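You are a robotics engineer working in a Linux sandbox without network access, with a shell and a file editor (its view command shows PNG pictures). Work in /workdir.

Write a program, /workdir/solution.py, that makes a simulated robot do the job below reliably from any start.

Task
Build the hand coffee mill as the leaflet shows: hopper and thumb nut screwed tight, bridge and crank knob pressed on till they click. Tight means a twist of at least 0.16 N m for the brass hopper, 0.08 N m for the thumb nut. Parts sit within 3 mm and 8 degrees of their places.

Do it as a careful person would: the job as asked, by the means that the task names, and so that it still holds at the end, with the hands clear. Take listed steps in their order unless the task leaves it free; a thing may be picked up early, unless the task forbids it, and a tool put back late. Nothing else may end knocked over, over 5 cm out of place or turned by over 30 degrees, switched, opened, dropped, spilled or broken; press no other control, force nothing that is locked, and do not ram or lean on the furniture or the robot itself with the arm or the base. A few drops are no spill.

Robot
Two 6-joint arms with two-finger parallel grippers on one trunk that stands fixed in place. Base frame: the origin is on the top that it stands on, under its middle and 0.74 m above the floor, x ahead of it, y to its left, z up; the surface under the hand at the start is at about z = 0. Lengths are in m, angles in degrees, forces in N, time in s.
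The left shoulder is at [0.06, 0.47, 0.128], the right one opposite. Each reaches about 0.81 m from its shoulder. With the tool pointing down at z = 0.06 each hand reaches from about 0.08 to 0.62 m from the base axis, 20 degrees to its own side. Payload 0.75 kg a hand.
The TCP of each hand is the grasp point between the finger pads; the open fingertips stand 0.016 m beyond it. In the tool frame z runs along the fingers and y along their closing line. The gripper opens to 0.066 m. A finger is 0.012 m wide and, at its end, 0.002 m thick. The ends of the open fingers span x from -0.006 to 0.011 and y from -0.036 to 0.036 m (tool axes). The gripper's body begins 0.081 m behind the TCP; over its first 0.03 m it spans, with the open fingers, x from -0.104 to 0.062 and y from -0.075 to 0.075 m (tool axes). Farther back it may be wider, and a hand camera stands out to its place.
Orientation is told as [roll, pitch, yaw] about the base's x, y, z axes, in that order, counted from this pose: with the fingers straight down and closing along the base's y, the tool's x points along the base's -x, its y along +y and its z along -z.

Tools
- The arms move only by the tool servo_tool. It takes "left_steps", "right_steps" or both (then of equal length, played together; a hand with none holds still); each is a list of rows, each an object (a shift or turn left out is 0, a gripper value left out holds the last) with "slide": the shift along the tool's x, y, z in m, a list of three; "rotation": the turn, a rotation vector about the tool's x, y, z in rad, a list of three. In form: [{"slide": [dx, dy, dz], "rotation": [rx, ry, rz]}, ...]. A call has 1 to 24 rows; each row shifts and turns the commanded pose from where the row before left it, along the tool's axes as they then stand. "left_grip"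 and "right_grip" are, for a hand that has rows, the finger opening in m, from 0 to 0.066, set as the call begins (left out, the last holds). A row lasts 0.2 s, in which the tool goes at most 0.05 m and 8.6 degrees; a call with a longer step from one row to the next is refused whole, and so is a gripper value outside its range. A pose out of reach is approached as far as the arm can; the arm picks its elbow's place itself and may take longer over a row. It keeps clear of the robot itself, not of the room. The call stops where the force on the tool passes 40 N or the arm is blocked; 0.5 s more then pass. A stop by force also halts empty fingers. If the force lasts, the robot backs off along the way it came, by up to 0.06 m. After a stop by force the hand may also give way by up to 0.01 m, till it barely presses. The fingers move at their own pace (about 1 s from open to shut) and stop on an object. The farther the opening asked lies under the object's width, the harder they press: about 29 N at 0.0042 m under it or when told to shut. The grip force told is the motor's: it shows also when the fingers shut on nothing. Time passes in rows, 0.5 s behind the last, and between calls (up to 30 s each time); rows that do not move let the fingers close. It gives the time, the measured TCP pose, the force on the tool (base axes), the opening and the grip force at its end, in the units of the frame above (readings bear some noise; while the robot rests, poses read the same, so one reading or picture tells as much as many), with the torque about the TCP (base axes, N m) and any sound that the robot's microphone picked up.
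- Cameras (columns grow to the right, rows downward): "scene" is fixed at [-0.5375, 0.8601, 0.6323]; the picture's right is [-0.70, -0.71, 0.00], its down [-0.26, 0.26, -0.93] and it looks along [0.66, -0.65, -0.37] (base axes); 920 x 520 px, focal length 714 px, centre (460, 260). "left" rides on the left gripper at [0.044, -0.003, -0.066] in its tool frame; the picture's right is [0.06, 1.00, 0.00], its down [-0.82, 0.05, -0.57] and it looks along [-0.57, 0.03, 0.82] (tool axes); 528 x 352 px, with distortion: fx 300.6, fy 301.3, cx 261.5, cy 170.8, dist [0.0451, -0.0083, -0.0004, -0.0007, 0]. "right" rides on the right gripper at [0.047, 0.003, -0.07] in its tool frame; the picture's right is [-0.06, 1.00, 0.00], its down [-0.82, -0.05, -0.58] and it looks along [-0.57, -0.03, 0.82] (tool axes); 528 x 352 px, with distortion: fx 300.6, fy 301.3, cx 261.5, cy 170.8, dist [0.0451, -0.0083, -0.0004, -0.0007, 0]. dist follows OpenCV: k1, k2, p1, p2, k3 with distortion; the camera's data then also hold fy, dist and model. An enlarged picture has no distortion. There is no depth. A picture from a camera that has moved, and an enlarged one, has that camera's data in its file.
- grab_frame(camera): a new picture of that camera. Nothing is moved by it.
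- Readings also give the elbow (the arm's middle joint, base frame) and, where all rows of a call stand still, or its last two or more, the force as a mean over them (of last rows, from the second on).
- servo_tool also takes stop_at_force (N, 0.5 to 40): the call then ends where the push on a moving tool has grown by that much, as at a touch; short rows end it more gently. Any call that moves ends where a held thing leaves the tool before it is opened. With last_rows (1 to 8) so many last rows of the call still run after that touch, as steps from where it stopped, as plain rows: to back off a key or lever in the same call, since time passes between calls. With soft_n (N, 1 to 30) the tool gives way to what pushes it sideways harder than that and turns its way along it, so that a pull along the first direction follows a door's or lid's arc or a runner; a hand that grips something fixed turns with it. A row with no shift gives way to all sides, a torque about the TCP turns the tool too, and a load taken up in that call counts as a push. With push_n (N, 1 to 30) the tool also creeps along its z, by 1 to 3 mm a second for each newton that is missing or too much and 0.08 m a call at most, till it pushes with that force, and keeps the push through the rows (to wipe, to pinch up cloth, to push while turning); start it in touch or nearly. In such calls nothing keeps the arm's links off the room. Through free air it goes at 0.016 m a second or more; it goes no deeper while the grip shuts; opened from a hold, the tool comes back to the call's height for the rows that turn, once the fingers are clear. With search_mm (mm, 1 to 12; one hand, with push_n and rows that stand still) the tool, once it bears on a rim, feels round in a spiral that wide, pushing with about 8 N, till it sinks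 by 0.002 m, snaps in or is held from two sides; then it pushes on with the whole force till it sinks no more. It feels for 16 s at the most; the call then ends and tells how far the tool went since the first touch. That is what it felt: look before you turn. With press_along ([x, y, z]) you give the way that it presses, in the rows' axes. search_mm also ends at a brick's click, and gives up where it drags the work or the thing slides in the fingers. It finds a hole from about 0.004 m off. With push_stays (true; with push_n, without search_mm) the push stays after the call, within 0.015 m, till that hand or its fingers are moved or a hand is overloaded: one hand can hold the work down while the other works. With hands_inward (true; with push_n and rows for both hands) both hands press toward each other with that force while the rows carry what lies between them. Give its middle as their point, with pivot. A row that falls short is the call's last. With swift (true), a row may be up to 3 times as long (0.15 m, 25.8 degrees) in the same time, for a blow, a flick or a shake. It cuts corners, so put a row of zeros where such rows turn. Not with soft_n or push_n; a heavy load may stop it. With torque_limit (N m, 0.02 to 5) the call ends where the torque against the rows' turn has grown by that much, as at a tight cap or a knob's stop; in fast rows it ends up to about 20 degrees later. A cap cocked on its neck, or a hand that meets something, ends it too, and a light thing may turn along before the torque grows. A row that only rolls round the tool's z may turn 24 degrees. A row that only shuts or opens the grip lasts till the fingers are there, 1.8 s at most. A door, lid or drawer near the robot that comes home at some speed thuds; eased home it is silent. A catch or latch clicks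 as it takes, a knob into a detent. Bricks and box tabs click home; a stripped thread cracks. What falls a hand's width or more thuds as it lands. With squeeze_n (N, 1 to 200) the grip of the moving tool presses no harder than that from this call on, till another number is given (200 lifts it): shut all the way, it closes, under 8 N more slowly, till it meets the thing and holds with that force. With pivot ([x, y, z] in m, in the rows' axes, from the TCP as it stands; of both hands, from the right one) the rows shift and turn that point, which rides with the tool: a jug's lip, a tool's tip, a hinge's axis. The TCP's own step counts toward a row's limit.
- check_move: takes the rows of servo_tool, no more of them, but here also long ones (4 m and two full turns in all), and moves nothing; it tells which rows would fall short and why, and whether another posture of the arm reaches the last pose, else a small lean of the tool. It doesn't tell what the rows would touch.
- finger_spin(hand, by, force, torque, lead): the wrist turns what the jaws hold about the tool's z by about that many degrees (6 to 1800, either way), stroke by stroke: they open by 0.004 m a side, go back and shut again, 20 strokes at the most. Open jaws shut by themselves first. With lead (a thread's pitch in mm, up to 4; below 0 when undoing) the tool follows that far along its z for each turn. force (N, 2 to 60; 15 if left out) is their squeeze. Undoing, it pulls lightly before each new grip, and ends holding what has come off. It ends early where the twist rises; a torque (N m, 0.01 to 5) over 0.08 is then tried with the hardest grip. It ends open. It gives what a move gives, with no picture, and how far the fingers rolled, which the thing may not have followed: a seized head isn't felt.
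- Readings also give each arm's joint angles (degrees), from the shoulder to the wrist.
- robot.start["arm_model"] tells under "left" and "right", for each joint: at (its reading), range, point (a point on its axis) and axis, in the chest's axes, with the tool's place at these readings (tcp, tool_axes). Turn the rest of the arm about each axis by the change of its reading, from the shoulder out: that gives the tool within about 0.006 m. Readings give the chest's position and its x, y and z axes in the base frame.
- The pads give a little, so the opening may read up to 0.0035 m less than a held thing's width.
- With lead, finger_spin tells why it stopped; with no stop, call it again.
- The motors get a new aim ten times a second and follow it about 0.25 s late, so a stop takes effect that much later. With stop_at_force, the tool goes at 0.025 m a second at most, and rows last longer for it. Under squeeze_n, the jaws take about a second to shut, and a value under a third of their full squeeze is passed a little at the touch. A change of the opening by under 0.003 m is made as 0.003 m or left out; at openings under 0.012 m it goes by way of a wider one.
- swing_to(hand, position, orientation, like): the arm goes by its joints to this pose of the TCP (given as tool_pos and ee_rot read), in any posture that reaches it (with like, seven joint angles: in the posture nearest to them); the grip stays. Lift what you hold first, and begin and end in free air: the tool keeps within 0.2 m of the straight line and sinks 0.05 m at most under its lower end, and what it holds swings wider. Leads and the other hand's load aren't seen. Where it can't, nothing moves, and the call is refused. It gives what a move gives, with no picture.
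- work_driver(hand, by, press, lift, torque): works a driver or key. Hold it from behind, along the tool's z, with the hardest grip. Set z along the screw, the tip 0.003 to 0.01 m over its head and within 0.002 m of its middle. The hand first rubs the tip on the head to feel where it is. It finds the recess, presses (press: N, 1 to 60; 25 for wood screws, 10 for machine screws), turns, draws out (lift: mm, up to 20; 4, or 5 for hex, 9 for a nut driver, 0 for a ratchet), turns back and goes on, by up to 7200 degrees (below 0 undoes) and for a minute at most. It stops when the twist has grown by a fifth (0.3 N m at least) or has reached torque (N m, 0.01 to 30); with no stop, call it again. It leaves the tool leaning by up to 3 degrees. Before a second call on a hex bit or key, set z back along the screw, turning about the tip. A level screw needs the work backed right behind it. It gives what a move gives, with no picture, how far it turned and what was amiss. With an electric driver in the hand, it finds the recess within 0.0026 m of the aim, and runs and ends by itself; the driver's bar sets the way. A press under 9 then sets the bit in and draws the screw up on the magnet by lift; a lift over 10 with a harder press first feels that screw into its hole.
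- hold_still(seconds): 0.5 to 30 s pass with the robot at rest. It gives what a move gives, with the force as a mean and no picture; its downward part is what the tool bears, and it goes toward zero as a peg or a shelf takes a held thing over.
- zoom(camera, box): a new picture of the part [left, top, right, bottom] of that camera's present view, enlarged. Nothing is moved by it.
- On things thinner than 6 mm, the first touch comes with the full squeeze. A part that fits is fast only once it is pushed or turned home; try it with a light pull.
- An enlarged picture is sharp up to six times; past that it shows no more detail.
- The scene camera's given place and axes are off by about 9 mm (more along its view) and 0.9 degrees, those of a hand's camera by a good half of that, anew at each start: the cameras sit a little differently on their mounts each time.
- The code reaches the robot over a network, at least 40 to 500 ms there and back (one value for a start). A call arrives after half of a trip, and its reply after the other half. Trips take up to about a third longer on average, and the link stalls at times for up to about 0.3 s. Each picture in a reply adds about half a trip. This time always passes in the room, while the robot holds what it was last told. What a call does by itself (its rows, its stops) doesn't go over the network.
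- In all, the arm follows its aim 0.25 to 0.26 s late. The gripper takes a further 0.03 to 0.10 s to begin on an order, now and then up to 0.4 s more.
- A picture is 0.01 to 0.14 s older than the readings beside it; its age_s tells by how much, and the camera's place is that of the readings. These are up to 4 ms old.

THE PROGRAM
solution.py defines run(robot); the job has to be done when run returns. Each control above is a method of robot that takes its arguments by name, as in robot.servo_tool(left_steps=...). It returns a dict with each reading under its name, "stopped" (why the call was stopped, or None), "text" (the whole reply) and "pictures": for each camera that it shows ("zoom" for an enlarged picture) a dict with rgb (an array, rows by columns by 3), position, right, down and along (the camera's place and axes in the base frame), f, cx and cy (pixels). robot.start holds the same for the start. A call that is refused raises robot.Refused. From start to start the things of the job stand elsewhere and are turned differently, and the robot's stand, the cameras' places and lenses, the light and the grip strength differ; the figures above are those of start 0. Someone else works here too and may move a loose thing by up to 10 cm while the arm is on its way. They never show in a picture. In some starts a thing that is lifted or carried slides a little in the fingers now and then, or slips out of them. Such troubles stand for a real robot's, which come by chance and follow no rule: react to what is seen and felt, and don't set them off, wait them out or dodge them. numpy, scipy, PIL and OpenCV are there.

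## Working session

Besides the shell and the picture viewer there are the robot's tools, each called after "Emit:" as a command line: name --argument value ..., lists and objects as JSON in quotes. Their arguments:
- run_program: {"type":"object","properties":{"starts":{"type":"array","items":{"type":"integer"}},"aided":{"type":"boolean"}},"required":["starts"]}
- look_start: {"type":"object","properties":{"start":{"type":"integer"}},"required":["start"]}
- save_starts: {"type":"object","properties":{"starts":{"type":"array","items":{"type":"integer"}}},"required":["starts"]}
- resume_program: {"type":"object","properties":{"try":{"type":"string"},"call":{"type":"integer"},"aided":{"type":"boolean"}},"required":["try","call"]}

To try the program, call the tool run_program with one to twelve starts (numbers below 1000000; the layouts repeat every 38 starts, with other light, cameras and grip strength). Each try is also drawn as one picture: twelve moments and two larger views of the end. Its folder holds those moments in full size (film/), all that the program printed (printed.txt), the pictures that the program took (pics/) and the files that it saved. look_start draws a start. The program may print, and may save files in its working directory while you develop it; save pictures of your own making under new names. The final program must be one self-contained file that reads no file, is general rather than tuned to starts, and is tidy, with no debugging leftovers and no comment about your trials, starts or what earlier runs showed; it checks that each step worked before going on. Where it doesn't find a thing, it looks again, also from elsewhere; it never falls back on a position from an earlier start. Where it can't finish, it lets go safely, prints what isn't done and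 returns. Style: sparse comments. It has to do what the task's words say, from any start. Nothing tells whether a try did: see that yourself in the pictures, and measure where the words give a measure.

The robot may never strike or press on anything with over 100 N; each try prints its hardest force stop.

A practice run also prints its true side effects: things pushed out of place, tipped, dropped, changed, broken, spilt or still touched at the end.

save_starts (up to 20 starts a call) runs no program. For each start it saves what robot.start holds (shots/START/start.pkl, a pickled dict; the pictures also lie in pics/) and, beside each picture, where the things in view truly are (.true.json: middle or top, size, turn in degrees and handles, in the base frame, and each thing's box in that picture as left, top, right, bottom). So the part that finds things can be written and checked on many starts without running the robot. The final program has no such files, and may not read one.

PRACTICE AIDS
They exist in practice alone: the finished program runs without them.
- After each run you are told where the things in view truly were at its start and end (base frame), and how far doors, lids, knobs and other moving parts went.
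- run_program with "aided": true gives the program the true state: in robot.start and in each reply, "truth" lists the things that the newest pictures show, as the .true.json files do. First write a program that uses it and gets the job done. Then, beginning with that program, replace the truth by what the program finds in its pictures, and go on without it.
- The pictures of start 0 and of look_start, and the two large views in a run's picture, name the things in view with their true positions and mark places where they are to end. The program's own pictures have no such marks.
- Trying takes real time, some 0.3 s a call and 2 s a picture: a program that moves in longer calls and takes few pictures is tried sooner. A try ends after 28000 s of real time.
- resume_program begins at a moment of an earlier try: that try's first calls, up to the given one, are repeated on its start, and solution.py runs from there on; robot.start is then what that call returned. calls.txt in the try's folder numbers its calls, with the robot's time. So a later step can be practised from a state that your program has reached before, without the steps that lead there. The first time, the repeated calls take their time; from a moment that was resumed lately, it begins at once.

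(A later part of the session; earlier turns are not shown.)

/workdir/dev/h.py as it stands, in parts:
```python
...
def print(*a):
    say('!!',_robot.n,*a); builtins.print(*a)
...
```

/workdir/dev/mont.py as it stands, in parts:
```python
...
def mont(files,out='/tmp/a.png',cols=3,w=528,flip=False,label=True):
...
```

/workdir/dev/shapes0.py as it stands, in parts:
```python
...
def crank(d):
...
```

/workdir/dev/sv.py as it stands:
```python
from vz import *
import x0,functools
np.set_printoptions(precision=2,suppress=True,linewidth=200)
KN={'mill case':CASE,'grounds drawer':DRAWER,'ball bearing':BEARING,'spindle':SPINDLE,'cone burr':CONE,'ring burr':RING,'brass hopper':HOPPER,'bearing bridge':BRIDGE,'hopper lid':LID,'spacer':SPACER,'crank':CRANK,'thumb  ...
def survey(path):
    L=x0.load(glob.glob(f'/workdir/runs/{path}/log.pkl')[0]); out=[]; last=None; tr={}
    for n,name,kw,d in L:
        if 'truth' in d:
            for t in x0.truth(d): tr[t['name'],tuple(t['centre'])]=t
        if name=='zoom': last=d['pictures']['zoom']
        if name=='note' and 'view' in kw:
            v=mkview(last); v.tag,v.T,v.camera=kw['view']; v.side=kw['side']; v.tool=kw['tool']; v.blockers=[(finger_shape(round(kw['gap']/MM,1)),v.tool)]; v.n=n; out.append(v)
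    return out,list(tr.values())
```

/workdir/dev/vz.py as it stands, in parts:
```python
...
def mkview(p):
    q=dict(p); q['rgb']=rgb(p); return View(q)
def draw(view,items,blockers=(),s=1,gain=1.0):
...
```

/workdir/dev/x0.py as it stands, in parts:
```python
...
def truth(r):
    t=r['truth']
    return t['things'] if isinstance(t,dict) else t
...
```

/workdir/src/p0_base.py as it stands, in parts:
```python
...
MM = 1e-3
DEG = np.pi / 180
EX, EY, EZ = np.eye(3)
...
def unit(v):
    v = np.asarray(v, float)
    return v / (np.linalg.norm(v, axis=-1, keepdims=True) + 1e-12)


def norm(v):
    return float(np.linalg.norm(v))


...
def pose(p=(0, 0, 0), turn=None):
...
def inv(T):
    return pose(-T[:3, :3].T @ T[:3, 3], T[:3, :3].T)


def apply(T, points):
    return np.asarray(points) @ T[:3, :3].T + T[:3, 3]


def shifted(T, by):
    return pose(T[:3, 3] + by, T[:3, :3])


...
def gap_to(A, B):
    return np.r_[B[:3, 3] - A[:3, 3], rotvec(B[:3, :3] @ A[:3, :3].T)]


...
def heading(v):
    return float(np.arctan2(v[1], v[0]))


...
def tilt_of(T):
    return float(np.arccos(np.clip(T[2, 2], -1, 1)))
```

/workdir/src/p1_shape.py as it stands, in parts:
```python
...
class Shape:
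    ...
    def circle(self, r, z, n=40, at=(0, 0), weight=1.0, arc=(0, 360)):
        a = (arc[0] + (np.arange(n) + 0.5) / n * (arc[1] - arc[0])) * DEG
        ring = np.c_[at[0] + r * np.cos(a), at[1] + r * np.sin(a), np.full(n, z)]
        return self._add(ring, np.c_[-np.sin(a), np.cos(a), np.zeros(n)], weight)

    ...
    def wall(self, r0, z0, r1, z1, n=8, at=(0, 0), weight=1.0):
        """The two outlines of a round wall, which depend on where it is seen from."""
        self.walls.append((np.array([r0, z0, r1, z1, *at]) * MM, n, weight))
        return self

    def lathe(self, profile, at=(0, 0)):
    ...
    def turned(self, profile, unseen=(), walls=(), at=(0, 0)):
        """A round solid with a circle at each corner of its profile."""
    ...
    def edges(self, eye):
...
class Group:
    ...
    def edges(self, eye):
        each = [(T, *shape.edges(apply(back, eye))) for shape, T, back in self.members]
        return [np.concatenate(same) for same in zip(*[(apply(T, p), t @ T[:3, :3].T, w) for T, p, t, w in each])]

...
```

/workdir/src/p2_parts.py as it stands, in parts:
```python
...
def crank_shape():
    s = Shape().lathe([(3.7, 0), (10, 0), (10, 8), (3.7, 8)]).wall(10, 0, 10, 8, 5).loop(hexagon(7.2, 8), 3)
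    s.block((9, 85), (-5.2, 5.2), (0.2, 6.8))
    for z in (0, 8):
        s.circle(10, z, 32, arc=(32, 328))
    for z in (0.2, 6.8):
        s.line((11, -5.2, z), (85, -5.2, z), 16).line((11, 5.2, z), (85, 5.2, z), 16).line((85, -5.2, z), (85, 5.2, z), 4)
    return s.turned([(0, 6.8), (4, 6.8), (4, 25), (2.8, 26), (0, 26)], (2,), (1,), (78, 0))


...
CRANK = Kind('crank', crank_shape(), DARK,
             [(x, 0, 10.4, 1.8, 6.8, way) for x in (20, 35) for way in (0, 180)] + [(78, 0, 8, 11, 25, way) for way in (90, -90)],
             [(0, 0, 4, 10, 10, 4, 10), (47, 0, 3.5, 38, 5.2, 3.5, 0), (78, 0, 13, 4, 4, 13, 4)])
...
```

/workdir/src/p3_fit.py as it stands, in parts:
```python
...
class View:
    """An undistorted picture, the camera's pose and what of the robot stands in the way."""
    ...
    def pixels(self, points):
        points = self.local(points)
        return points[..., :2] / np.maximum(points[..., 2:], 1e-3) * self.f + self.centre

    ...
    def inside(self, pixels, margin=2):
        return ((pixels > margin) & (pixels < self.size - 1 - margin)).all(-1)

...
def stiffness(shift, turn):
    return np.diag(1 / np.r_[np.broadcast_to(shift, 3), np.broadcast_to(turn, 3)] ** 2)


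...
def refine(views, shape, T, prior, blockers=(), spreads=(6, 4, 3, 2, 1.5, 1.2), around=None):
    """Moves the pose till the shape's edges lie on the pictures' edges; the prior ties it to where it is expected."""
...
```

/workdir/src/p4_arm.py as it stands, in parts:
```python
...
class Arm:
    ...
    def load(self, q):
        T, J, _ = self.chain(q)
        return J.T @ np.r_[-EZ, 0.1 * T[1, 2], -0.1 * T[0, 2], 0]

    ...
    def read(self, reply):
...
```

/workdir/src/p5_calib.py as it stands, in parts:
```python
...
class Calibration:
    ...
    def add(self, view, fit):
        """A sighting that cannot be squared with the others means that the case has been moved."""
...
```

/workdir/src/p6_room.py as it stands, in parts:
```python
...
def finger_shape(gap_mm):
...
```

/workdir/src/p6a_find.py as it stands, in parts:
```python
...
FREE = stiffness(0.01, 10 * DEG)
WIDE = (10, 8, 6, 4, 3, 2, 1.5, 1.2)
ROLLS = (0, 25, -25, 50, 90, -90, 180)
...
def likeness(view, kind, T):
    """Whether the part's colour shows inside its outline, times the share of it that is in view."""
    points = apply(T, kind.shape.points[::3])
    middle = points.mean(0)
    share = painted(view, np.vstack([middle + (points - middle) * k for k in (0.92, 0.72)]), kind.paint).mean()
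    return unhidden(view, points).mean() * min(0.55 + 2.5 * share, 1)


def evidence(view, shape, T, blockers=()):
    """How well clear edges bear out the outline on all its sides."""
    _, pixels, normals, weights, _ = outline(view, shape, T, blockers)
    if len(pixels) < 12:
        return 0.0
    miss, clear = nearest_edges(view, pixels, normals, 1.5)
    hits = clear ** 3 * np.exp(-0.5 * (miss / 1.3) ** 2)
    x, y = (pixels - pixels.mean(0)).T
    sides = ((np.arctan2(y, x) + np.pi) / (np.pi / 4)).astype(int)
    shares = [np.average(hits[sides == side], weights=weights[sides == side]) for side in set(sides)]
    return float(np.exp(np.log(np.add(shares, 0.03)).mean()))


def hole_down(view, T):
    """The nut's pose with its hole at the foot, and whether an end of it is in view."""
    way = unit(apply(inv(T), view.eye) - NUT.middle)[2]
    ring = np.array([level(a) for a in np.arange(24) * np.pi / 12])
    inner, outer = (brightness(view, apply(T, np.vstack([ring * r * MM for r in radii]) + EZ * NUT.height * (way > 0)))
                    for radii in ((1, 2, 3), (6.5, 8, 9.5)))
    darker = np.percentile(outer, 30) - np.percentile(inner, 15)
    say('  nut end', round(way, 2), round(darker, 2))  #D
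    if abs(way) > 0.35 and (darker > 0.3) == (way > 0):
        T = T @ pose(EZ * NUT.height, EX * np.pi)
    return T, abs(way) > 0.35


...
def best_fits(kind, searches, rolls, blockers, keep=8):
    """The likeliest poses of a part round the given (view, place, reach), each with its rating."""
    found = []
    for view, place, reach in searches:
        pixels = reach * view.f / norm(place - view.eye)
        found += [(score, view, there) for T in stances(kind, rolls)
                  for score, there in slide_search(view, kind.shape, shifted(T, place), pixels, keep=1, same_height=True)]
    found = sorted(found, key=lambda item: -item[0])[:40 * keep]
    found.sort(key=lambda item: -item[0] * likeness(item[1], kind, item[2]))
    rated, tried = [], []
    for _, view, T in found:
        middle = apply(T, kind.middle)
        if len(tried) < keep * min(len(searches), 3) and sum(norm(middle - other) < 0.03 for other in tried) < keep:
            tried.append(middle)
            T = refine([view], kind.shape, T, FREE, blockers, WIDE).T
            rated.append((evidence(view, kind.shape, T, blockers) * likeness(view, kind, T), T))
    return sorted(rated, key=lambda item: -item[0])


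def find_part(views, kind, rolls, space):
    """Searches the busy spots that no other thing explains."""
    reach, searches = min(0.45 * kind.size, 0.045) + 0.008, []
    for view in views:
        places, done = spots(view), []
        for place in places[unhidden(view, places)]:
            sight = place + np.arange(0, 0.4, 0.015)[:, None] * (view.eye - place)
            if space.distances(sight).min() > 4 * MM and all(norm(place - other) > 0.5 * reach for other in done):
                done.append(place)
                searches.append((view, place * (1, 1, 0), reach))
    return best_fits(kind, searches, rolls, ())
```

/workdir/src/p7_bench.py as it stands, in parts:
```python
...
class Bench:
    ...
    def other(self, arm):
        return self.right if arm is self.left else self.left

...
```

View /tmp/a.png

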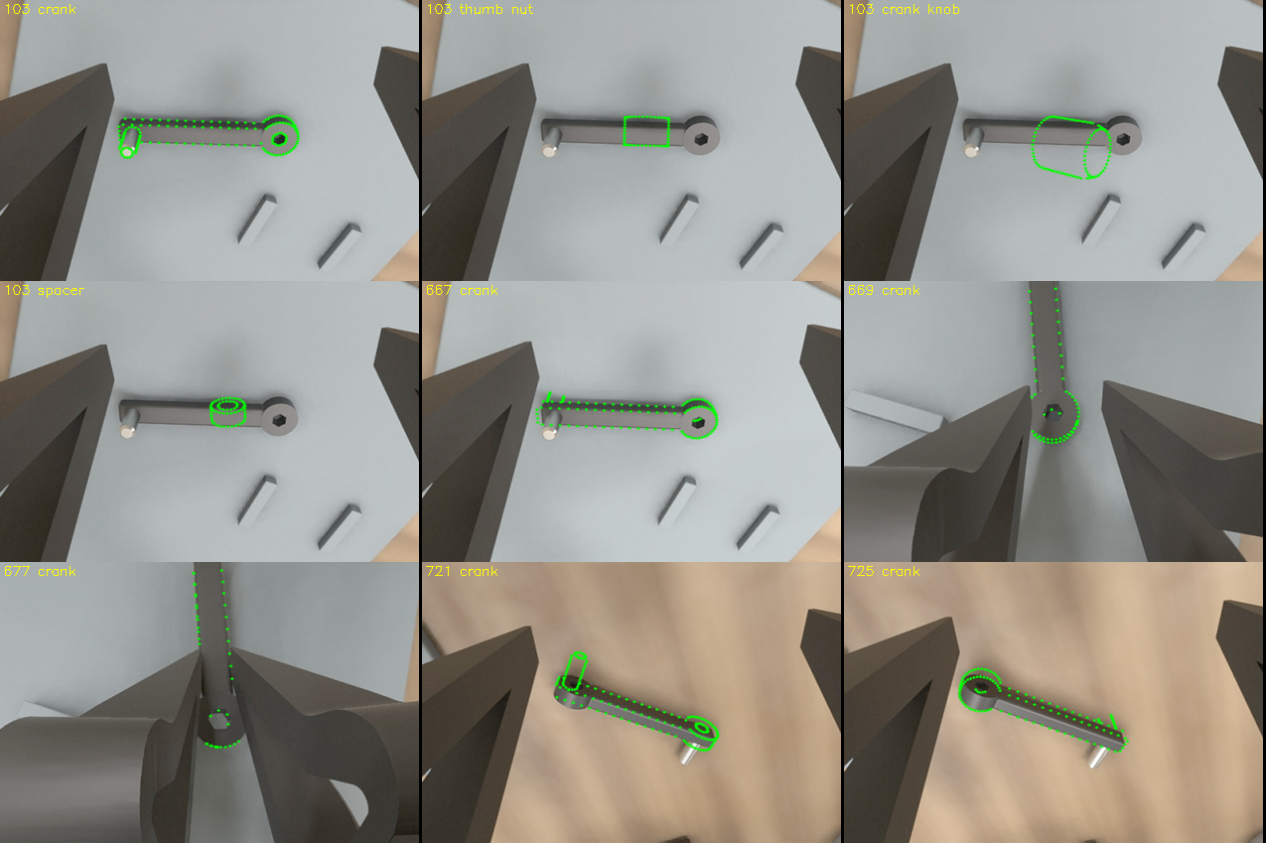

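```bash
cd /workdir; python3 - <<'E'
p='src/p2_parts.py'; s=open(p).read()
s=s.replace("    return s.turned([(0, 6.8), (4, 6.8), (4, 25), (2.8, 26), (0, 26)], (2,), (1,), (78, 0))",
"""    s.lathe([(0, 6.8), (4, 6.8), (4, 25), (2.8, 26), (0, 26)], (78, 0)).circle(4, 6.8, 14, (78, 0))
    return s.circle(3.2, 25.9, 16, (78, 0), 2.5).wall(4, 6.8, 4, 25, 10, (78, 0), 2.5)""")
open(p,'w').write(s)
p='src/p6a_find.py'; s=open(p).read()
old=s[s.index("    sides = ((np.arctan2(y, x)"):s.index("def hole_down")]
new='''    sides = np.where(weights > 1, -1, ((np.arctan2(y, x) + np.pi) / (np.pi / 4)).astype(int))
    shares = [np.average(hits[sides == side], weights=weights[sides == side]) for side in set(sides)]
    return float(np.exp(np.average(np.log(np.add(shares, 0.03)), weights=[3 if side < 0 else 1 for side in set(sides)])))


'''
s=s.replace(old,new)
s=s.replace('''    """How well clear edges bear out the outline on all its sides."""''','''    """How well clear edges bear out the outline on all its sides, and above all its weighty edges."""''')
s=s.replace('''def find_part(views''','''def crank_fits(view, T, blockers):
    """The crank's bar looks alike from all sides, so it is tried rolled round it and end for end."""
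    bar, rated = pose((0.0375, 0, 0.0035)), []
    for end, roll in product((0, np.pi), np.arange(0, 360, 15) * DEG):
        start = T @ bar @ pose(turn=EZ * end) @ pose(turn=EX * roll) @ inv(bar)
        fit = refine([view], CRANK.shape, start, FREE, blockers, WIDE[2:])
        rated.append((evidence(view, CRANK.shape, fit.T, blockers) * likeness(view, CRANK, fit.T), fit.T))
    return rated


def find_part(views''')
open(p,'w').write(s)
E
cd dev; cat > mkcr.py <<'E'
from notes import *
import sv,pickle,x0
data=[]
def pack(v,T,t,tag): data.append(dict(rgb=cv2.imencode('.png',v.rgb)[1],f=v.f,centre=v.centre,camera=v.camera,tool=v.tool,gap=round(v.gap/MM,1),T=T,truth=t,tag=tag))
for run in sorted(glob.glob('/workdir/runs/041_*'))+sorted(glob.glob('/workdir/runs/039_*')):
    L=x0.load(run+'/log.pkl'); last=None
    for n,name,kw,d in L:
        if name=='zoom': last=(n,d)
        if name=='note' and 'view' in kw:
            k=kw['view'][0]
            if (k=='crank' and kw.get('tag')=='see' and kw.get('was') is None) or k=='close crank':
                tr=[t for t in x0.truth(last[1]) if t['name']=='crank'] if 'truth' in last[1] else []
                if not tr: continue
                v=mkview(last[1]['pictures']['zoom']); v.camera=kw['view'][2]; v.tool=kw['tool']; v.gap=kw['gap']
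                px=v.pixels(np.array(tr[0]['centre']))
                if v.inside(px,90): pack(v,kw['view'][1],tr[0],f"{run[-11:]}#{last[0]}")
    del L
pickle.dump(data,open('/tmp/crank.pkl','wb')); print(len(data))
for d in data: print(d['tag'],d['truth']['centre'],d['truth']['yaw'],d['truth']['tilt'],d['truth']['foot_top_z'])
E
python3 mkcr.py
```

```text
93
041_start14#105 [0.336, -0.197, 0.022] 2.0 0 [0.009, 0.035]
041_start14#602 [0.336, -0.197, 0.022] 2.0 0 [0.009, 0.035]
041_start14#621 [0.092, -0.17, 0.013] -19.0 0 [0.0, 0.026]
/041_start2#103 [0.326, -0.339, 0.022] -69.0 0 [0.009, 0.035]
/041_start2#667 [0.326, -0.339, 0.022] -69.0 0 [0.009, 0.035]
/041_start2#686 [0.105, -0.141, 0.048] -132.0 90 [0.0, 0.095]
/041_start2#688 [0.105, -0.141, 0.048] -132.0 90 [0.0, 0.095]
/041_start2#691 [0.105, -0.141, 0.048] -132.0 90 [0.0, 0.095]
/041_start2#694 [0.105, -0.141, 0.048] -132.0 90 [0.0, 0.095]
/041_start2#699 [0.105, -0.141, 0.048] -132.0 90 [0.0, 0.095]
/041_start2#701 [0.105, -0.141, 0.048] -132.0 90 [0.0, 0.095]
/041_start2#704 [0.105, -0.141, 0.048] -132.0 90 [0.0, 0.095]
/041_start2#707 [0.105, -0.141, 0.048] -132.0 90 [0.0, 0.095]
/041_start2#721 [0.144, -0.176, 0.008] 137.0 90 [-0.004, 0.021]
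/041_start2#725 [0.144, -0.176, 0.008] 137.0 90 [-0.004, 0.021]
/041_start2#743 [0.07, -0.157, 0.008] -104.0 90 [-0.004, 0.021]
/041_start2#749 [0.07, -0.157, 0.008] -104.0 90 [-0.004, 0.021]
/041_start2#751 [0.07, -0.157, 0.008] -104.0 90 [-0.004, 0.021]
/041_start2#763 [0.07, -0.157, 0.008] -104.0 90 [-0.004, 0.021]
/041_start2#766 [0.07, -0.157, 0.008] -104.0 90 [-0.004, 0.021]
/041_start2#786 [0.069, -0.173, 0.013] -56.0 0 [0.0, 0.026]
/041_start2#806 [0.123, -0.15, 0.005] 20.0 168 [-0.017, 0.028]
/041_start2#808 [0.123, -0.15, 0.005] 20.0 168 [-0.017, 0.028]
/041_start2#822 [0.123, -0.15, 0.005] 20.0 168 [-0.017, 0.028]
/041_start2#841 [0.072, -0.17, 0.048] -159.0 90 [0.0, 0.095]
/041_start2#843 [0.072, -0.17, 0.048] -159.0 90 [0.0, 0.095]
/041_start2#846 [0.072, -0.17, 0.048] -159.0 90 [0.0, 0.095]
/041_start2#849 [0.072, -0.17, 0.048] -159.0 90 [0.0, 0.095]
/041_start2#856 [0.072, -0.17, 0.048] -159.0 90 [0.0, 0.095]
/041_start2#858 [0.072, -0.17, 0.048] -159.0 90 [0.0, 0.095]
/041_start2#861 [0.072, -0.17, 0.048] -159.0 90 [0.0, 0.095]
/041_start2#864 [0.072, -0.17, 0.048] -159.0 90 [0.0, 0.095]
/041_start2#868 [0.072, -0.17, 0.048] -159.0 90 [0.0, 0.095]
/041_start2#870 [0.072, -0.17, 0.048] -159.0 90 [0.0, 0.095]
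/041_start2#873 [0.072, -0.17, 0.048] -159.0 90 [0.0, 0.095]
/041_start2#876 [0.072, -0.17, 0.048] -159.0 90 [0.0, 0.095]
/041_start2#880 [0.072, -0.17, 0.048] -159.0 90 [0.0, 0.095]
/041_start2#882 [0.072, -0.17, 0.048] -159.0 90 [0.0, 0.095]
/041_start2#885 [0.072, -0.17, 0.048] -159.0 90 [0.0, 0.095]
/041_start2#888 [0.072, -0.17, 0.048] -159.0 90 [0.0, 0.095]
/041_start2#896 [0.072, -0.17, 0.048] -159.0 90 [0.0, 0.095]
/041_start2#898 [0.072, -0.17, 0.048] -159.0 90 [0.0, 0.095]
/041_start2#901 [0.072, -0.17, 0.048] -159.0 90 [0.0, 0.095]
/041_start2#904 [0.072, -0.17, 0.048] -159.0 90 [0.0, 0.095]
/041_start2#908 [0.072, -0.17, 0.048] -159.0 90 [0.0, 0.095]
/041_start2#910 [0.072, -0.17, 0.048] -159.0 90 [0.0, 0.095]
/041_start2#913 [0.072, -0.17, 0.048] -159.0 90 [0.0, 0.095]
/041_start2#916 [0.072, -0.17, 0.048] -159.0 90 [0.0, 0.095]
/041_start2#923 [0.072, -0.17, 0.048] -159.0 90 [0.0, 0.095]
/041_start2#925 [0.072, -0.17, 0.048] -159.0 90 [0.0, 0.095]
/041_start2#928 [0.072, -0.17, 0.048] -159.0 90 [0.0, 0.095]
/041_start2#931 [0.072, -0.17, 0.048] -159.0 90 [0.0, 0.095]
/041_start2#935 [0.072, -0.17, 0.048] -159.0 90 [0.0, 0.095]
/041_start2#937 [0.072, -0.17, 0.048] -159.0 90 [0.0, 0.095]
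/041_start2#940 [0.072, -0.17, 0.048] -159.0 90 [0.0, 0.095]
/041_start2#943 [0.072, -0.17, 0.048] -159.0 90 [0.0, 0.095]
/041_start2#950 [0.072, -0.17, 0.048] -159.0 90 [0.0, 0.095]
/041_start2#952 [0.072, -0.17, 0.048] -159.0 90 [0.0, 0.095]
/041_start2#955 [0.072, -0.17, 0.048] -159.0 90 [0.0, 0.095]
/041_start2#958 [0.072, -0.17, 0.048] -159.0 90 [0.0, 0.095]
/041_start2#962 [0.072, -0.17, 0.048] -159.0 90 [0.0, 0.095]
/041_start2#964 [0.072, -0.17, 0.048] -159.0 90 [0.0, 0.095]
/041_start2#967 [0.072, -0.17, 0.048] -159.0 90 [0.0, 0.095]
/041_start2#970 [0.072, -0.17, 0.048] -159.0 90 [0.0, 0.095]
/041_start2#981 [0.095, -0.219, 0.008] -65.0 90 [-0.004, 0.021]
/041_start2#998 [0.074, -0.168, 0.008] -20.0 90 [-0.004, 0.021]
/041_start2#1018 [0.074, -0.169, 0.008] -1.0 90 [-0.004, 0.021]
/041_start2#1034 [0.076, -0.169, 0.008] -19.0 90 [-0.004, 0.021]
/041_start2#1036 [0.076, -0.169, 0.008] -19.0 90 [-0.004, 0.021]
/041_start2#1054 [0.073, -0.167, 0.008] -21.0 90 [-0.004, 0.021]
/041_start2#1070 [0.077, -0.169, 0.008] -3.0 90 [-0.004, 0.021]
/041_start2#1085 [0.075, -0.171, 0.008] -20.0 90 [-0.004, 0.021]
/041_start2#1101 [0.074, -0.172, 0.008] -2.0 90 [-0.004, 0.021]
/041_start2#1103 [0.074, -0.172, 0.008] -2.0 90 [-0.004, 0.021]
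/041_start2#1106 [0.074, -0.172, 0.008] -2.0 90 [-0.004, 0.021]
/041_start2#1122 [0.074, -0.17, 0.008] -20.0 90 [-0.004, 0.021]
/041_start2#1140 [0.074, -0.167, 0.008] -20.0 90 [-0.004, 0.021]
041_start25#106 [0.372, -0.269, 0.022] -169.0 0 [0.009, 0.035]
/041_start7#101 [0.401, -0.234, 0.026] 74.0 5 [0.009, 0.044]
/039_start0#84 [0.362, -0.243, 0.024] 169.0 29 [0.007, 0.042]
/039_start0#86 [0.362, -0.243, 0.024] 169.0 29 [0.007, 0.042]
/039_start0#88 [0.362, -0.243, 0.024] 169.0 29 [0.007, 0.042]
/039_start0#90 [0.362, -0.243, 0.024] 169.0 29 [0.007, 0.042]
/039_start0#92 [0.362, -0.243, 0.024] 169.0 29 [0.007, 0.042]
/039_start0#94 [0.362, -0.243, 0.024] 169.0 29 [0.007, 0.042]
/039_start0#96 [0.362, -0.243, 0.024] 169.0 29 [0.007, 0.042]
039_start20#84 [0.392, -0.158, 0.008] -1.0 90 [-0.004, 0.021]
039_start20#86 [0.392, -0.158, 0.008] -1.0 90 [-0.004, 0.021]
039_start20#88 [0.392, -0.158, 0.008] -1.0 90 [-0.004, 0.021]
039_start20#90 [0.392, -0.158, 0.008] -1.0 90 [-0.004, 0.021]
039_start20#92 [0.392, -0.158, 0.008] -1.0 90 [-0.004, 0.021]
039_start20#94 [0.392, -0.158, 0.008] -1.0 90 [-0.004, 0.021]
039_start20#98 [0.392, -0.158, 0.008] -1.0 90 [-0.004, 0.021]
```

```bash
cd /workdir/dev; cat > t8.py <<'E'
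from notes import *
import pickle,time
data=pickle.load(open('/tmp/crank.pkl','rb'))
data=[d for d in data if d['truth']['foot_top_z'][1]<0.09]
ims=[]
for d in data:
    v=View(dict(rgb=cv2.imdecode(d['rgb'],1),f=d['f'],cx=d['centre'][0]+.5,cy=d['centre'][1]+.5,position=d['camera'][:3,3],right=d['camera'][:3,0],down=d['camera'][:3,1],along=d['camera'][:3,2]))
    v.blockers=[(finger_shape(d['gap']),d['tool'])]; t=d['truth']; c=np.array(t['centre']); t0=time.time()
    fits=best_fits(CRANK,[(v,c*(1,1,0)+(0.005,0.005,0),0.025)],ROLLS,[])
    r0,T0=fits[0]
    g=0.009 if t['foot_top_z'][0]>0.005 else 0
    def pl(T): return np.interp(g-apply(T,CRANK.shape.corners)[:,2].min(),(0.005,0.012),(1,0.5))
    more=sorted([(r*pl(T),T) for r,T in fits+crank_fits(v,T0,[])],key=lambda i:-i[0]); r,T=more[0]
    alt=next((a for a,A in more if norm(gap_to(A,T)[3:])>20*DEG),0)
    print(d['tag'],f"true y{t['yaw']:.0f} t{t['tilt']} | first {r0:.2f} y{heading(T0[:3,0])/DEG:.0f} t{tilt_of(T0)/DEG:.0f} | best {r:.2f} y{heading(T[:3,0])/DEG:.0f} t{tilt_of(T)/DEG:.0f} alt {alt:.2f}",(apply(T,CRANK.middle)-c)/MM,round(time.time()-t0,1))
    im=draw(v,[(CRANK.shape,T)],s=0.5,gain=1.6); cv2.putText(im,d['tag'][-9:],(3,13),0,0.45,(0,255,255),1); ims.append(im)
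mont(ims,cols=7,w=264)
E
python3 t8.py; sed -n '/#981/,/#1070/p' ../runs/041_start2/out.txt | cut -c1-140 | head -40
```

```text
041_start14#105 true y2 t0 | first 0.66 y2 t1 | best 0.70 y2 t1 alt 0.56 [-6.12 -0.59  1.56] 1.0
041_start14#602 true y2 t0 | first 0.72 y-2 t162 | best 0.72 y-2 t162 alt 0.69 [-6.28 -4.18 -1.57] 1.0
041_start14#621 true y-19 t0 | first 0.84 y-18 t0 | best 0.84 y-18 t0 alt 0.80 [-3.7   0.62  1.25] 1.0
/041_start2#103 true y-69 t0 | first 0.57 y-66 t13 | best 0.77 y-69 t0 alt 0.41 [0.59 1.47 2.  ] 1.0
/041_start2#667 true y-69 t0 | first 0.56 y-67 t13 | best 0.78 y-69 t0 alt 0.41 [1.44 1.25 1.75] 1.0
/041_start2#721 true y137 t90 | first 0.72 y138 t90 | best 0.83 y137 t94 alt 0.64 [ 2.66 -0.24 -1.25] 0.9
/041_start2#725 true y137 t90 | first 0.72 y137 t90 | best 0.80 y137 t93 alt 0.57 [ 2.33 -1.12 -0.34] 1.0
/041_start2#743 true y-104 t90 | first 0.73 y-106 t90 | best 0.53 y-106 t3 alt 0.52 [12.57  0.32  7.96] 1.1
/041_start2#749 true y-104 t90 | first 0.79 y-105 t91 | best 0.71 y-105 t91 alt 0.49 [ 1.34  0.72 -2.68] 1.0
/041_start2#751 true y-104 t90 | first 0.47 y-106 t112 | best 0.46 y-107 t119 alt 0.42 [-3.07 -4.12 -4.47] 1.0
/041_start2#763 true y-104 t90 | first 0.78 y-104 t91 | best 0.78 y-104 t91 alt 0.36 [ 1.43 -0.7  -1.02] 1.0
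/041_start2#766 true y-104 t90 | first 0.70 y-105 t91 | best 0.39 y-105 t94 alt 0.37 [  2.03   4.87 -12.53] 1.2
/041_start2#786 true y-56 t0 | first 0.74 y-56 t0 | best 0.74 y-56 t0 alt 0.67 [0.39 0.35 1.01] 1.0
/041_start2#806 true y20 t168 | first 0.62 y21 t26 | best 0.55 y21 t11 alt 0.54 [-3.85 -2.42 19.3 ] 0.9
/041_start2#808 true y20 t168 | first 0.85 y21 t169 | best 0.88 y20 t168 alt 0.82 [-1.53 -1.98  1.94] 1.0
/041_start2#822 true y20 t168 | first 0.87 y21 t171 | best 0.89 y21 t170 alt 0.59 [-0.41 -1.91  2.38] 1.0
/041_start2#981 true y-65 t90 | first 0.70 y-64 t90 | best 0.70 y-64 t90 alt 0.48 [ 1.45 -0.96 -0.2 ] 1.2
/041_start2#998 true y-20 t90 | first 0.69 y-20 t90 | best 0.69 y-20 t91 alt 0.66 [-0.51 -1.    0.41] 1.0
/041_start2#1018 true y-1 t90 | first 0.57 y-2 t91 | best 0.57 y-1 t91 alt 0.48 [ 0.87 -4.92  6.8 ] 1.3
/041_start2#1034 true y-19 t90 | first 0.71 y-20 t90 | best 0.71 y-20 t90 alt 0.65 [-0.9  -0.68  1.33] 1.0
/041_start2#1036 true y-19 t90 | first 0.71 y-19 t91 | best 0.72 y-18 t92 alt 0.52 [-2.22 -0.95  2.1 ] 1.4
/041_start2#1054 true y-21 t90 | first 0.67 y-22 t90 | best 0.67 y-22 t90 alt 0.62 [-0.43 -1.73  2.05] 1.0
/041_start2#1070 true y-3 t90 | first 0.39 y-10 t87 | best 0.54 y172 t145 alt 0.51 [-5.7   7.04  4.86] 1.3
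/041_start2#1085 true y-20 t90 | first 0.68 y-21 t90 | best 0.69 y-27 t145 alt 0.68 [ 4.84  8.52 -0.16] 1.0
/041_start2#1101 true y-2 t90 | first 0.49 y-1 t91 | best 0.52 y-178 t149 alt 0.49 [ 0.61 10.09 -2.36] 1.0
/041_start2#1103 true y-2 t90 | first 0.60 y-4 t86 | best 0.60 y-4 t86 alt 0.54 [-5.66 -0.82  1.85] 1.0
/041_start2#1106 true y-2 t90 | first 0.72 y-2 t90 | best 0.72 y-2 t90 alt 0.52 [ 1.45 -1.84  2.07] 1.0
/041_start2#1122 true y-20 t90 | first 0.67 y-21 t91 | best 0.67 y-21 t91 alt 0.66 [-0.1  -0.56  0.75] 1.3
/041_start2#1140 true y-20 t90 | first 0.69 y-22 t90 | best 0.69 y-21 t91 alt 0.63 [-0.2  -1.06  1.07] 1.0
041_start25#106 true y-169 t0 | first 0.75 y-168 t176 | best 0.75 y-169 t1 alt 0.60 [-1.67 -4.55  1.04] 1.0
/041_start7#101 true y74 t5 | first 0.67 y75 t5 | best 0.69 y75 t5 alt 0.52 [4.49 1.6  2.16] 1.0
/039_start0#84 true y169 t29 | first 0.69 y168 t27 | best 0.69 y168 t27 alt 0.47 [ 5.37 -0.99  0.68] 1.0
/039_start0#86 true y169 t29 | first 0.65 y170 t28 | best 0.74 y168 t30 alt 0.48 [ 5.49 -1.53  1.19] 1.3
/039_start0#88 true y169 t29 | first 0.71 y169 t29 | best 0.79 y169 t24 alt 0.72 [ 5.4  -1.12  0.64] 1.0
/039_start0#90 true y169 t29 | first 0.69 y169 t29 | best 0.69 y169 t29 alt 0.51 [ 4.22 -0.81  3.27] 1.0
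/039_start0#92 true y169 t29 | first 0.71 y168 t27 | best 0.72 y168 t27 alt 0.53 [ 5.53 -0.49  0.13] 1.1
/039_start0#94 true y169 t29 | first 0.69 y172 t33 | best 0.62 y172 t33 alt 0.47 [ 5.17 -4.73 -3.86] 1.0
/039_start0#96 true y169 t29 | first 0.70 y170 t41 | best 0.66 y-11 t34 alt 0.57 [2.84 0.   1.96] 1.3
039_start20#84 true y-1 t90 | first 0.54 y0 t88 | best 0.64 y-1 t100 alt 0.43 [ 3.7   0.99 -2.59] 1.1
039_start20#86 true y-1 t90 | first 0.60 y-0 t89 | best 0.71 y-0 t113 alt 0.60 [ 6.91 -3.23  4.06] 1.0
039_start20#88 true y-1 t90 | first 0.61 y-2 t92 | best 0.61 y-2 t92 alt 0.50 [ 4.2  -1.89  5.62] 1.3
039_start20#90 true y-1 t90 | first 0.60 y-1 t92 | best 0.69 y-1 t96 alt 0.45 [ 5.18  1.24 -2.72] 1.1
039_start20#92 true y-1 t90 | first 0.58 y1 t88 | best 0.65 y-1 t89 alt 0.53 [1.97 1.09 3.29] 1.3
039_start20#94 true y-1 t90 | first 0.64 y1 t91 | best 0.68 y-0 t90 alt 0.58 [2.6 0.8 0.7] 1.0
039_start20#98 true y-1 t90 | first 0.75 y-2 t90 | best 0.71 y-2 t90 alt 0.47 [ 4.08  0.14 -1.58] 1.1
 see#981 crank 0.82  
examined crank 0.82 (crank [95.6 -220.9 11.3] 89.7)
grip crank inf False
grip crank 145.8 (90.0 0.020 [72.7 -16.3 145.1 4.6 49.2 45.1])
 see#983 crank 0.70 147 [-0.4 2.7 0.8 -0.2 -0.5 -0.1]
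at grip [0.60 -0.02 -0.18]
gap 6.6
 held#991 crank 0.69 47 [-0.19 0.05 0.40 0.22 0.51 0.31]
 see#998 crank 0.80  
examined crank 0.80 (crank [73.2 -169.9 10.2] 89.1)
grip crank inf False
grip crank 142.6 (90.0 0.020 [78.5 -1.6 128.5 2.4 54.0 8.3])
 see#1000 crank 0.65 145 [-0.7 0.1 1.0 1.5 0.9 1.1]
at grip [-1.05 -0.31 0.27]
gap 6.6
 held#1010 crank 0.65 45 [-0.05 1.13 -0.28 0.46 -0.44 1.10]
!! 1015 Trouble: the crank could not be taken.
 see#1018 crank 0.69  
examined crank 0.69 (crank [74.7 -173.9 14.8] 90.8)
grip crank inf False
grip crank 142.8 (90.0 0.020 [77.5 -0.7 127.8 3.2 52.6 -12.2])
 see#1020 crank 0.65 142 [-1.7 3.7 0.3 -0.6 1.3 0.8]
at grip [0.09 -0.23 0.96]
gap 6.6
 held#1027 crank 0.66 47 [-0.3 -0.3 -0.5 -3.5 0.0 -0.2]
 see#1034 crank 0.63  
 see#1036 crank 0.77  
examined crank 0.77 (crank [74.8 -169.5 9.3] 90.5)
grip crank inf False
grip crank 142.6 (90.0 0.020 [76.3 -1.8 129.8 5.4 51.5 2.1])
 see#1038 crank 0.66 141 [1.7 -0.6 2.3 -0.7 0.3 -0.4]
at grip [-0.05 0.96 0.22]
gap 6.6
 held#1047 crank 0.69 54 [0.32 0.52 -1.09 0.92 -0.12 0.62]
 see#1054 crank 0.77  
examined crank 0.77 (crank [73.7 -170.7 12.3] 90.1)
grip crank inf False
grip crank 142.7 (90.0 0.020 [76.7 -2.2 130.1 5.0 51.9 5.2])
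 see#1056 crank 0.66 133 [0.2 1.6 2.2 0.7 0.2 0.1]
at grip [-0.18 0.18 -0.39]
```

```bash
cd /workdir; python3 - <<'E'
p='src/p6a_find.py'; s=open(p).read()
old=s[s.index("def crank_fits("):s.index("def find_part(views")]
new='''def guesses(view, kind, place, reach, blockers):
    """A few unlike poses that a close picture allows. The crank's bar looks alike from all sides, so it is also rolled round."""
    rated, unlike = best_fits(kind, [(view, place, reach)], ROLLS, blockers), []
    if rated and kind is CRANK and rated[0][0] > 0.3:
        bar = pose((0.0375, 0, 0.0035))
        for end, roll in product((0, np.pi), np.arange(0, 360, 15) * DEG):
            start = rated[0][1] @ bar @ pose(turn=EZ * end) @ pose(turn=EX * roll) @ inv(bar)
            T = refine([view], kind.shape, start, FREE, blockers, WIDE[2:]).T
            rated.append((rating_of(view, kind, T, blockers), T))
    for rating, T in sorted(rated, key=lambda item: -item[0]):
        if all(norm(T[:3, 2] - other[:3, 2]) > 0.15 or norm(gap_to(T, other)[:3]) > 5 * MM for _, other in unlike):
            unlike.append((rating, T))
    return unlike[:10 if kind is CRANK else 4]


def agreed(views, kind, T, eye, blockers):
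    """The mean rating and the pose, near one that was seen from the eye, that suits several pictures."""
    ray = unit(apply(T, kind.middle) - eye)
    fits = [refine(views, kind.shape, shifted(T, ray * depth * MM), FREE, blockers, WIDE) for depth in (-7, 0, 7)]
    T = max(fits, key=lambda fit: fit.score).T
    own = [refine([view], kind.shape, T, stiffness(0.3 * MM, 0.3 * DEG), blockers, WIDE[4:]).T for view in views]
    return float(np.mean([rating_of(view, kind, there, blockers) for view, there in zip(views, own)])), T


'''
s=s.replace(old,new)
s=s.replace('''def hole_down(view''','''def rating_of(view, kind, T, blockers):
    return evidence(view, kind.shape, T, blockers) * likeness(view, kind, T)


def hole_down(view''')
s=s.replace("rated.append((evidence(view, kind.shape, T, blockers) * likeness(view, kind, T), T))","rated.append((rating_of(view, kind, T, blockers), T))")
open(p,'w').write(s)
E
cd dev; cat > t8.py <<'E'
from notes import *
import pickle,time,itertools
data=pickle.load(open('/tmp/crank.pkl','rb'))
data=[d for d in data if d['truth']['foot_top_z'][1]<0.09]
for d in data:
    v=View(dict(rgb=cv2.imdecode(d['rgb'],1),f=d['f'],cx=d['centre'][0]+.5,cy=d['centre'][1]+.5,position=d['camera'][:3,3],right=d['camera'][:3,0],down=d['camera'][:3,1],along=d['camera'][:3,2]))
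    v.blockers=[(finger_shape(d['gap']),d['tool'])]; d['v']=v
for a,b in itertools.combinations(data,2):
    if a['truth']['centre']!=b['truth']['centre'] or a['truth']['yaw']!=b['truth']['yaw']: continue
    t=a['truth']; c=np.array(t['centre']); ang=np.arccos(unit(a['v'].eye-c)@unit(b['v'].eye-c))/DEG
    if ang<20 or ang>75: continue
    t0=time.time()
    for d in (a,b):
        if 'g' not in d: d['g']=guesses(d['v'],CRANK,c*(1,1,0)+(0.005,0.005,0),0.025,[])
    res=sorted([agreed([a['v'],b['v']],CRANK,T,d['v'].eye,[]) for d in (a,b) for r,T in d['g']],key=lambda i:-i[0]); r,T=res[0]
    alt=next((x for x,A in res if norm(gap_to(A,T)[3:])>20*DEG),0)
    print(a['tag'],b['tag'][-4:],f"{ang:.0f} true y{t['yaw']:.0f} t{t['tilt']} | {r:.2f} y{heading(T[:3,0])/DEG:.0f} t{tilt_of(T)/DEG:.0f} alt {alt:.2f}",((apply(T,CRANK.middle)-c)/MM).round(1),round(time.time()-t0,1))
E
python3 t8.py
```

```text
/041_start2#743 #751 29 true y-104 t90 | 0.51 y-103 t40 alt 0.49 [ 4.4 -3.7  5.5] 3.5
/041_start2#749 #751 28 true y-104 t90 | 0.72 y-104 t87 alt 0.57 [1.2 1.  0.5] 2.5
/041_start2#751 #763 27 true y-104 t90 | 0.68 y-104 t89 alt 0.42 [ 1.4  0.7 -1.2] 2.6
/041_start2#751 #766 28 true y-104 t90 | 0.47 y-107 t111 alt 0.46 [  2.7   2.2 -12.6] 2.7
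/041_start2#806 #808 25 true y20 t168 | 0.70 y19 t168 alt 0.58 [ 0.  -1.2  0.3] 3.4
/041_start2#808 #822 29 true y20 t168 | 0.82 y20 t168 alt 0.52 [-0.2 -1.  -0.1] 2.7
/041_start2#1034 1036 32 true y-19 t90 | 0.70 y-19 t91 alt 0.63 [-0.6 -0.   0.3] 4.0
/041_start2#1101 1103 33 true y-2 t90 | 0.60 y-2 t87 alt 0.52 [ 0.3 -0.5  0.5] 4.1
/041_start2#1101 1106 34 true y-2 t90 | 0.60 y-2 t90 alt 0.50 [ 0.4 -0.7  0.2] 2.7
/041_start2#1103 1106 66 true y-2 t90 | 0.70 y-2 t88 alt 0.51 [ 0.5 -0.6  0.5] 1.5
/039_start0#84 0#86 48 true y169 t29 | 0.73 y169 t29 alt 0.48 [ 5.4 -1.   0.5] 4.0
/039_start0#84 0#88 25 true y169 t29 | 0.73 y169 t28 alt 0.54 [ 5.3 -1.   0.6] 2.7
/039_start0#84 0#92 30 true y169 t29 | 0.68 y168 t28 alt 0.53 [ 5.7 -0.7 -0.4] 2.8
/039_start0#84 0#94 51 true y169 t29 | 0.64 y169 t30 alt 0.56 [ 5.3 -0.8  1.2] 2.8
/039_start0#84 0#96 54 true y169 t29 | 0.70 y168 t28 alt 0.52 [ 5.3 -1.   0.7] 2.8
/039_start0#86 0#88 33 true y169 t29 | 0.74 y168 t29 alt 0.51 [ 5.2 -1.   0.6] 1.5
/039_start0#86 0#90 59 true y169 t29 | 0.70 y168 t29 alt 0.44 [ 5.2 -0.7  0.5] 2.7
/039_start0#86 0#92 74 true y169 t29 | 0.73 y169 t27 alt 0.55 [ 5.1 -0.7 -0.1] 1.5
/039_start0#86 0#94 74 true y169 t29 | 0.66 y169 t156 alt 0.58 [  4.1  -9.4 -16. ] 1.5
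/039_start0#86 0#96 55 true y169 t29 | 0.70 y169 t29 alt 0.54 [ 5.1 -1.1  0.2] 1.5
/039_start0#88 0#90 30 true y169 t29 | 0.71 y169 t27 alt 0.48 [ 5.3 -0.7  0.6] 1.5
/039_start0#88 0#92 55 true y169 t29 | 0.74 y168 t27 alt 0.53 [ 5.2 -0.5  0.1] 1.5
/039_start0#88 0#94 73 true y169 t29 | 0.66 y169 t26 alt 0.52 [ 5.2 -1.4  1.1] 1.5
/039_start0#88 0#96 67 true y169 t29 | 0.69 y169 t29 alt 0.51 [ 5.1 -0.8  0.6] 1.5
/039_start0#90 0#92 30 true y169 t29 | 0.69 y168 t27 alt 0.55 [ 5.4 -0.3  0.6] 1.5
/039_start0#90 0#94 59 true y169 t29 | 0.62 y169 t29 alt 0.61 [ 5.1 -0.3  1.7] 1.5
/039_start0#90 0#96 66 true y169 t29 | 0.66 y168 t28 alt 0.55 [ 5.2 -0.4  1.6] 1.5
/039_start0#92 0#94 32 true y169 t29 | 0.73 y168 t154 alt 0.68 [  3.4  -7.8 -13.6] 1.5
/039_start0#92 0#96 49 true y169 t29 | 0.66 y169 t29 alt 0.65 [ 5.  -0.4  1.2] 1.5
/039_start0#94 0#96 25 true y169 t29 | 0.72 y170 t146 alt 0.68 [  3.7 -11.4 -14.9] 1.5
039_start20#84 0#86 34 true y-1 t90 | 0.59 y-1 t96 alt 0.44 [3.2 0.9 0.8] 4.3
039_start20#84 0#88 26 true y-1 t90 | 0.58 y-1 t94 alt 0.39 [3.4 1.  0.8] 3.1
039_start20#84 0#92 31 true y-1 t90 | 0.62 y-1 t89 alt 0.38 [3.3 0.3 0.9] 3.1
039_start20#84 0#94 43 true y-1 t90 | 0.65 y-0 t90 alt 0.43 [2.6 1.3 1.5] 3.4
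039_start20#84 0#98 45 true y-1 t90 | 0.63 y-1 t83 alt 0.40 [3.1 1.1 1.5] 3.8
039_start20#86 0#90 45 true y-1 t90 | 0.56 y1 t93 alt 0.46 [ 7.2 -1.2  6. ] 4.4
039_start20#86 0#92 62 true y-1 t90 | 0.49 y-0 t96 alt 0.48 [3.1 0.3 2. ] 2.2
039_start20#86 0#94 60 true y-1 t90 | 0.60 y-0 t91 alt 0.46 [2.7 1.3 1.4] 2.4
039_start20#86 0#98 35 true y-1 t90 | 0.66 y-0 t95 alt 0.49 [5.3 0.6 2. ] 2.3
039_start20#88 0#90 31 true y-1 t90 | 0.60 y-1 t94 alt 0.45 [3.4 0.2 1.7] 2.1
039_start20#88 0#92 56 true y-1 t90 | 0.60 y-0 t90 alt 0.41 [3.  0.9 1.5] 2.0
039_start20#88 0#94 65 true y-1 t90 | 0.63 y-0 t91 alt 0.51 [2.7 1.3 1.4] 2.3
039_start20#88 0#98 51 true y-1 t90 | 0.60 y-1 t92 alt 0.39 [3.3 0.9 1.7] 2.1
039_start20#90 0#92 30 true y-1 t90 | 0.51 y-1 t106 alt 0.43 [ 2.7 -1.  -0.5] 2.2
039_start20#90 0#94 53 true y-1 t90 | 0.58 y-1 t92 alt 0.49 [3.  0.4 0.1] 2.1
039_start20#90 0#98 61 true y-1 t90 | 0.67 y-1 t94 alt 0.45 [ 4.8  1.1 -1.8] 2.2
039_start20#92 0#94 30 true y-1 t90 | 0.63 y0 t90 alt 0.50 [2.7 0.8 0.9] 1.8
039_start20#92 0#98 57 true y-1 t90 | 0.62 y-1 t91 alt 0.38 [ 3.8 -0.3 -2.7] 1.6
039_start20#94 0#98 36 true y-1 t90 | 0.64 y-1 t90 alt 0.52 [2.9 0.7 0.6] 1.6
```

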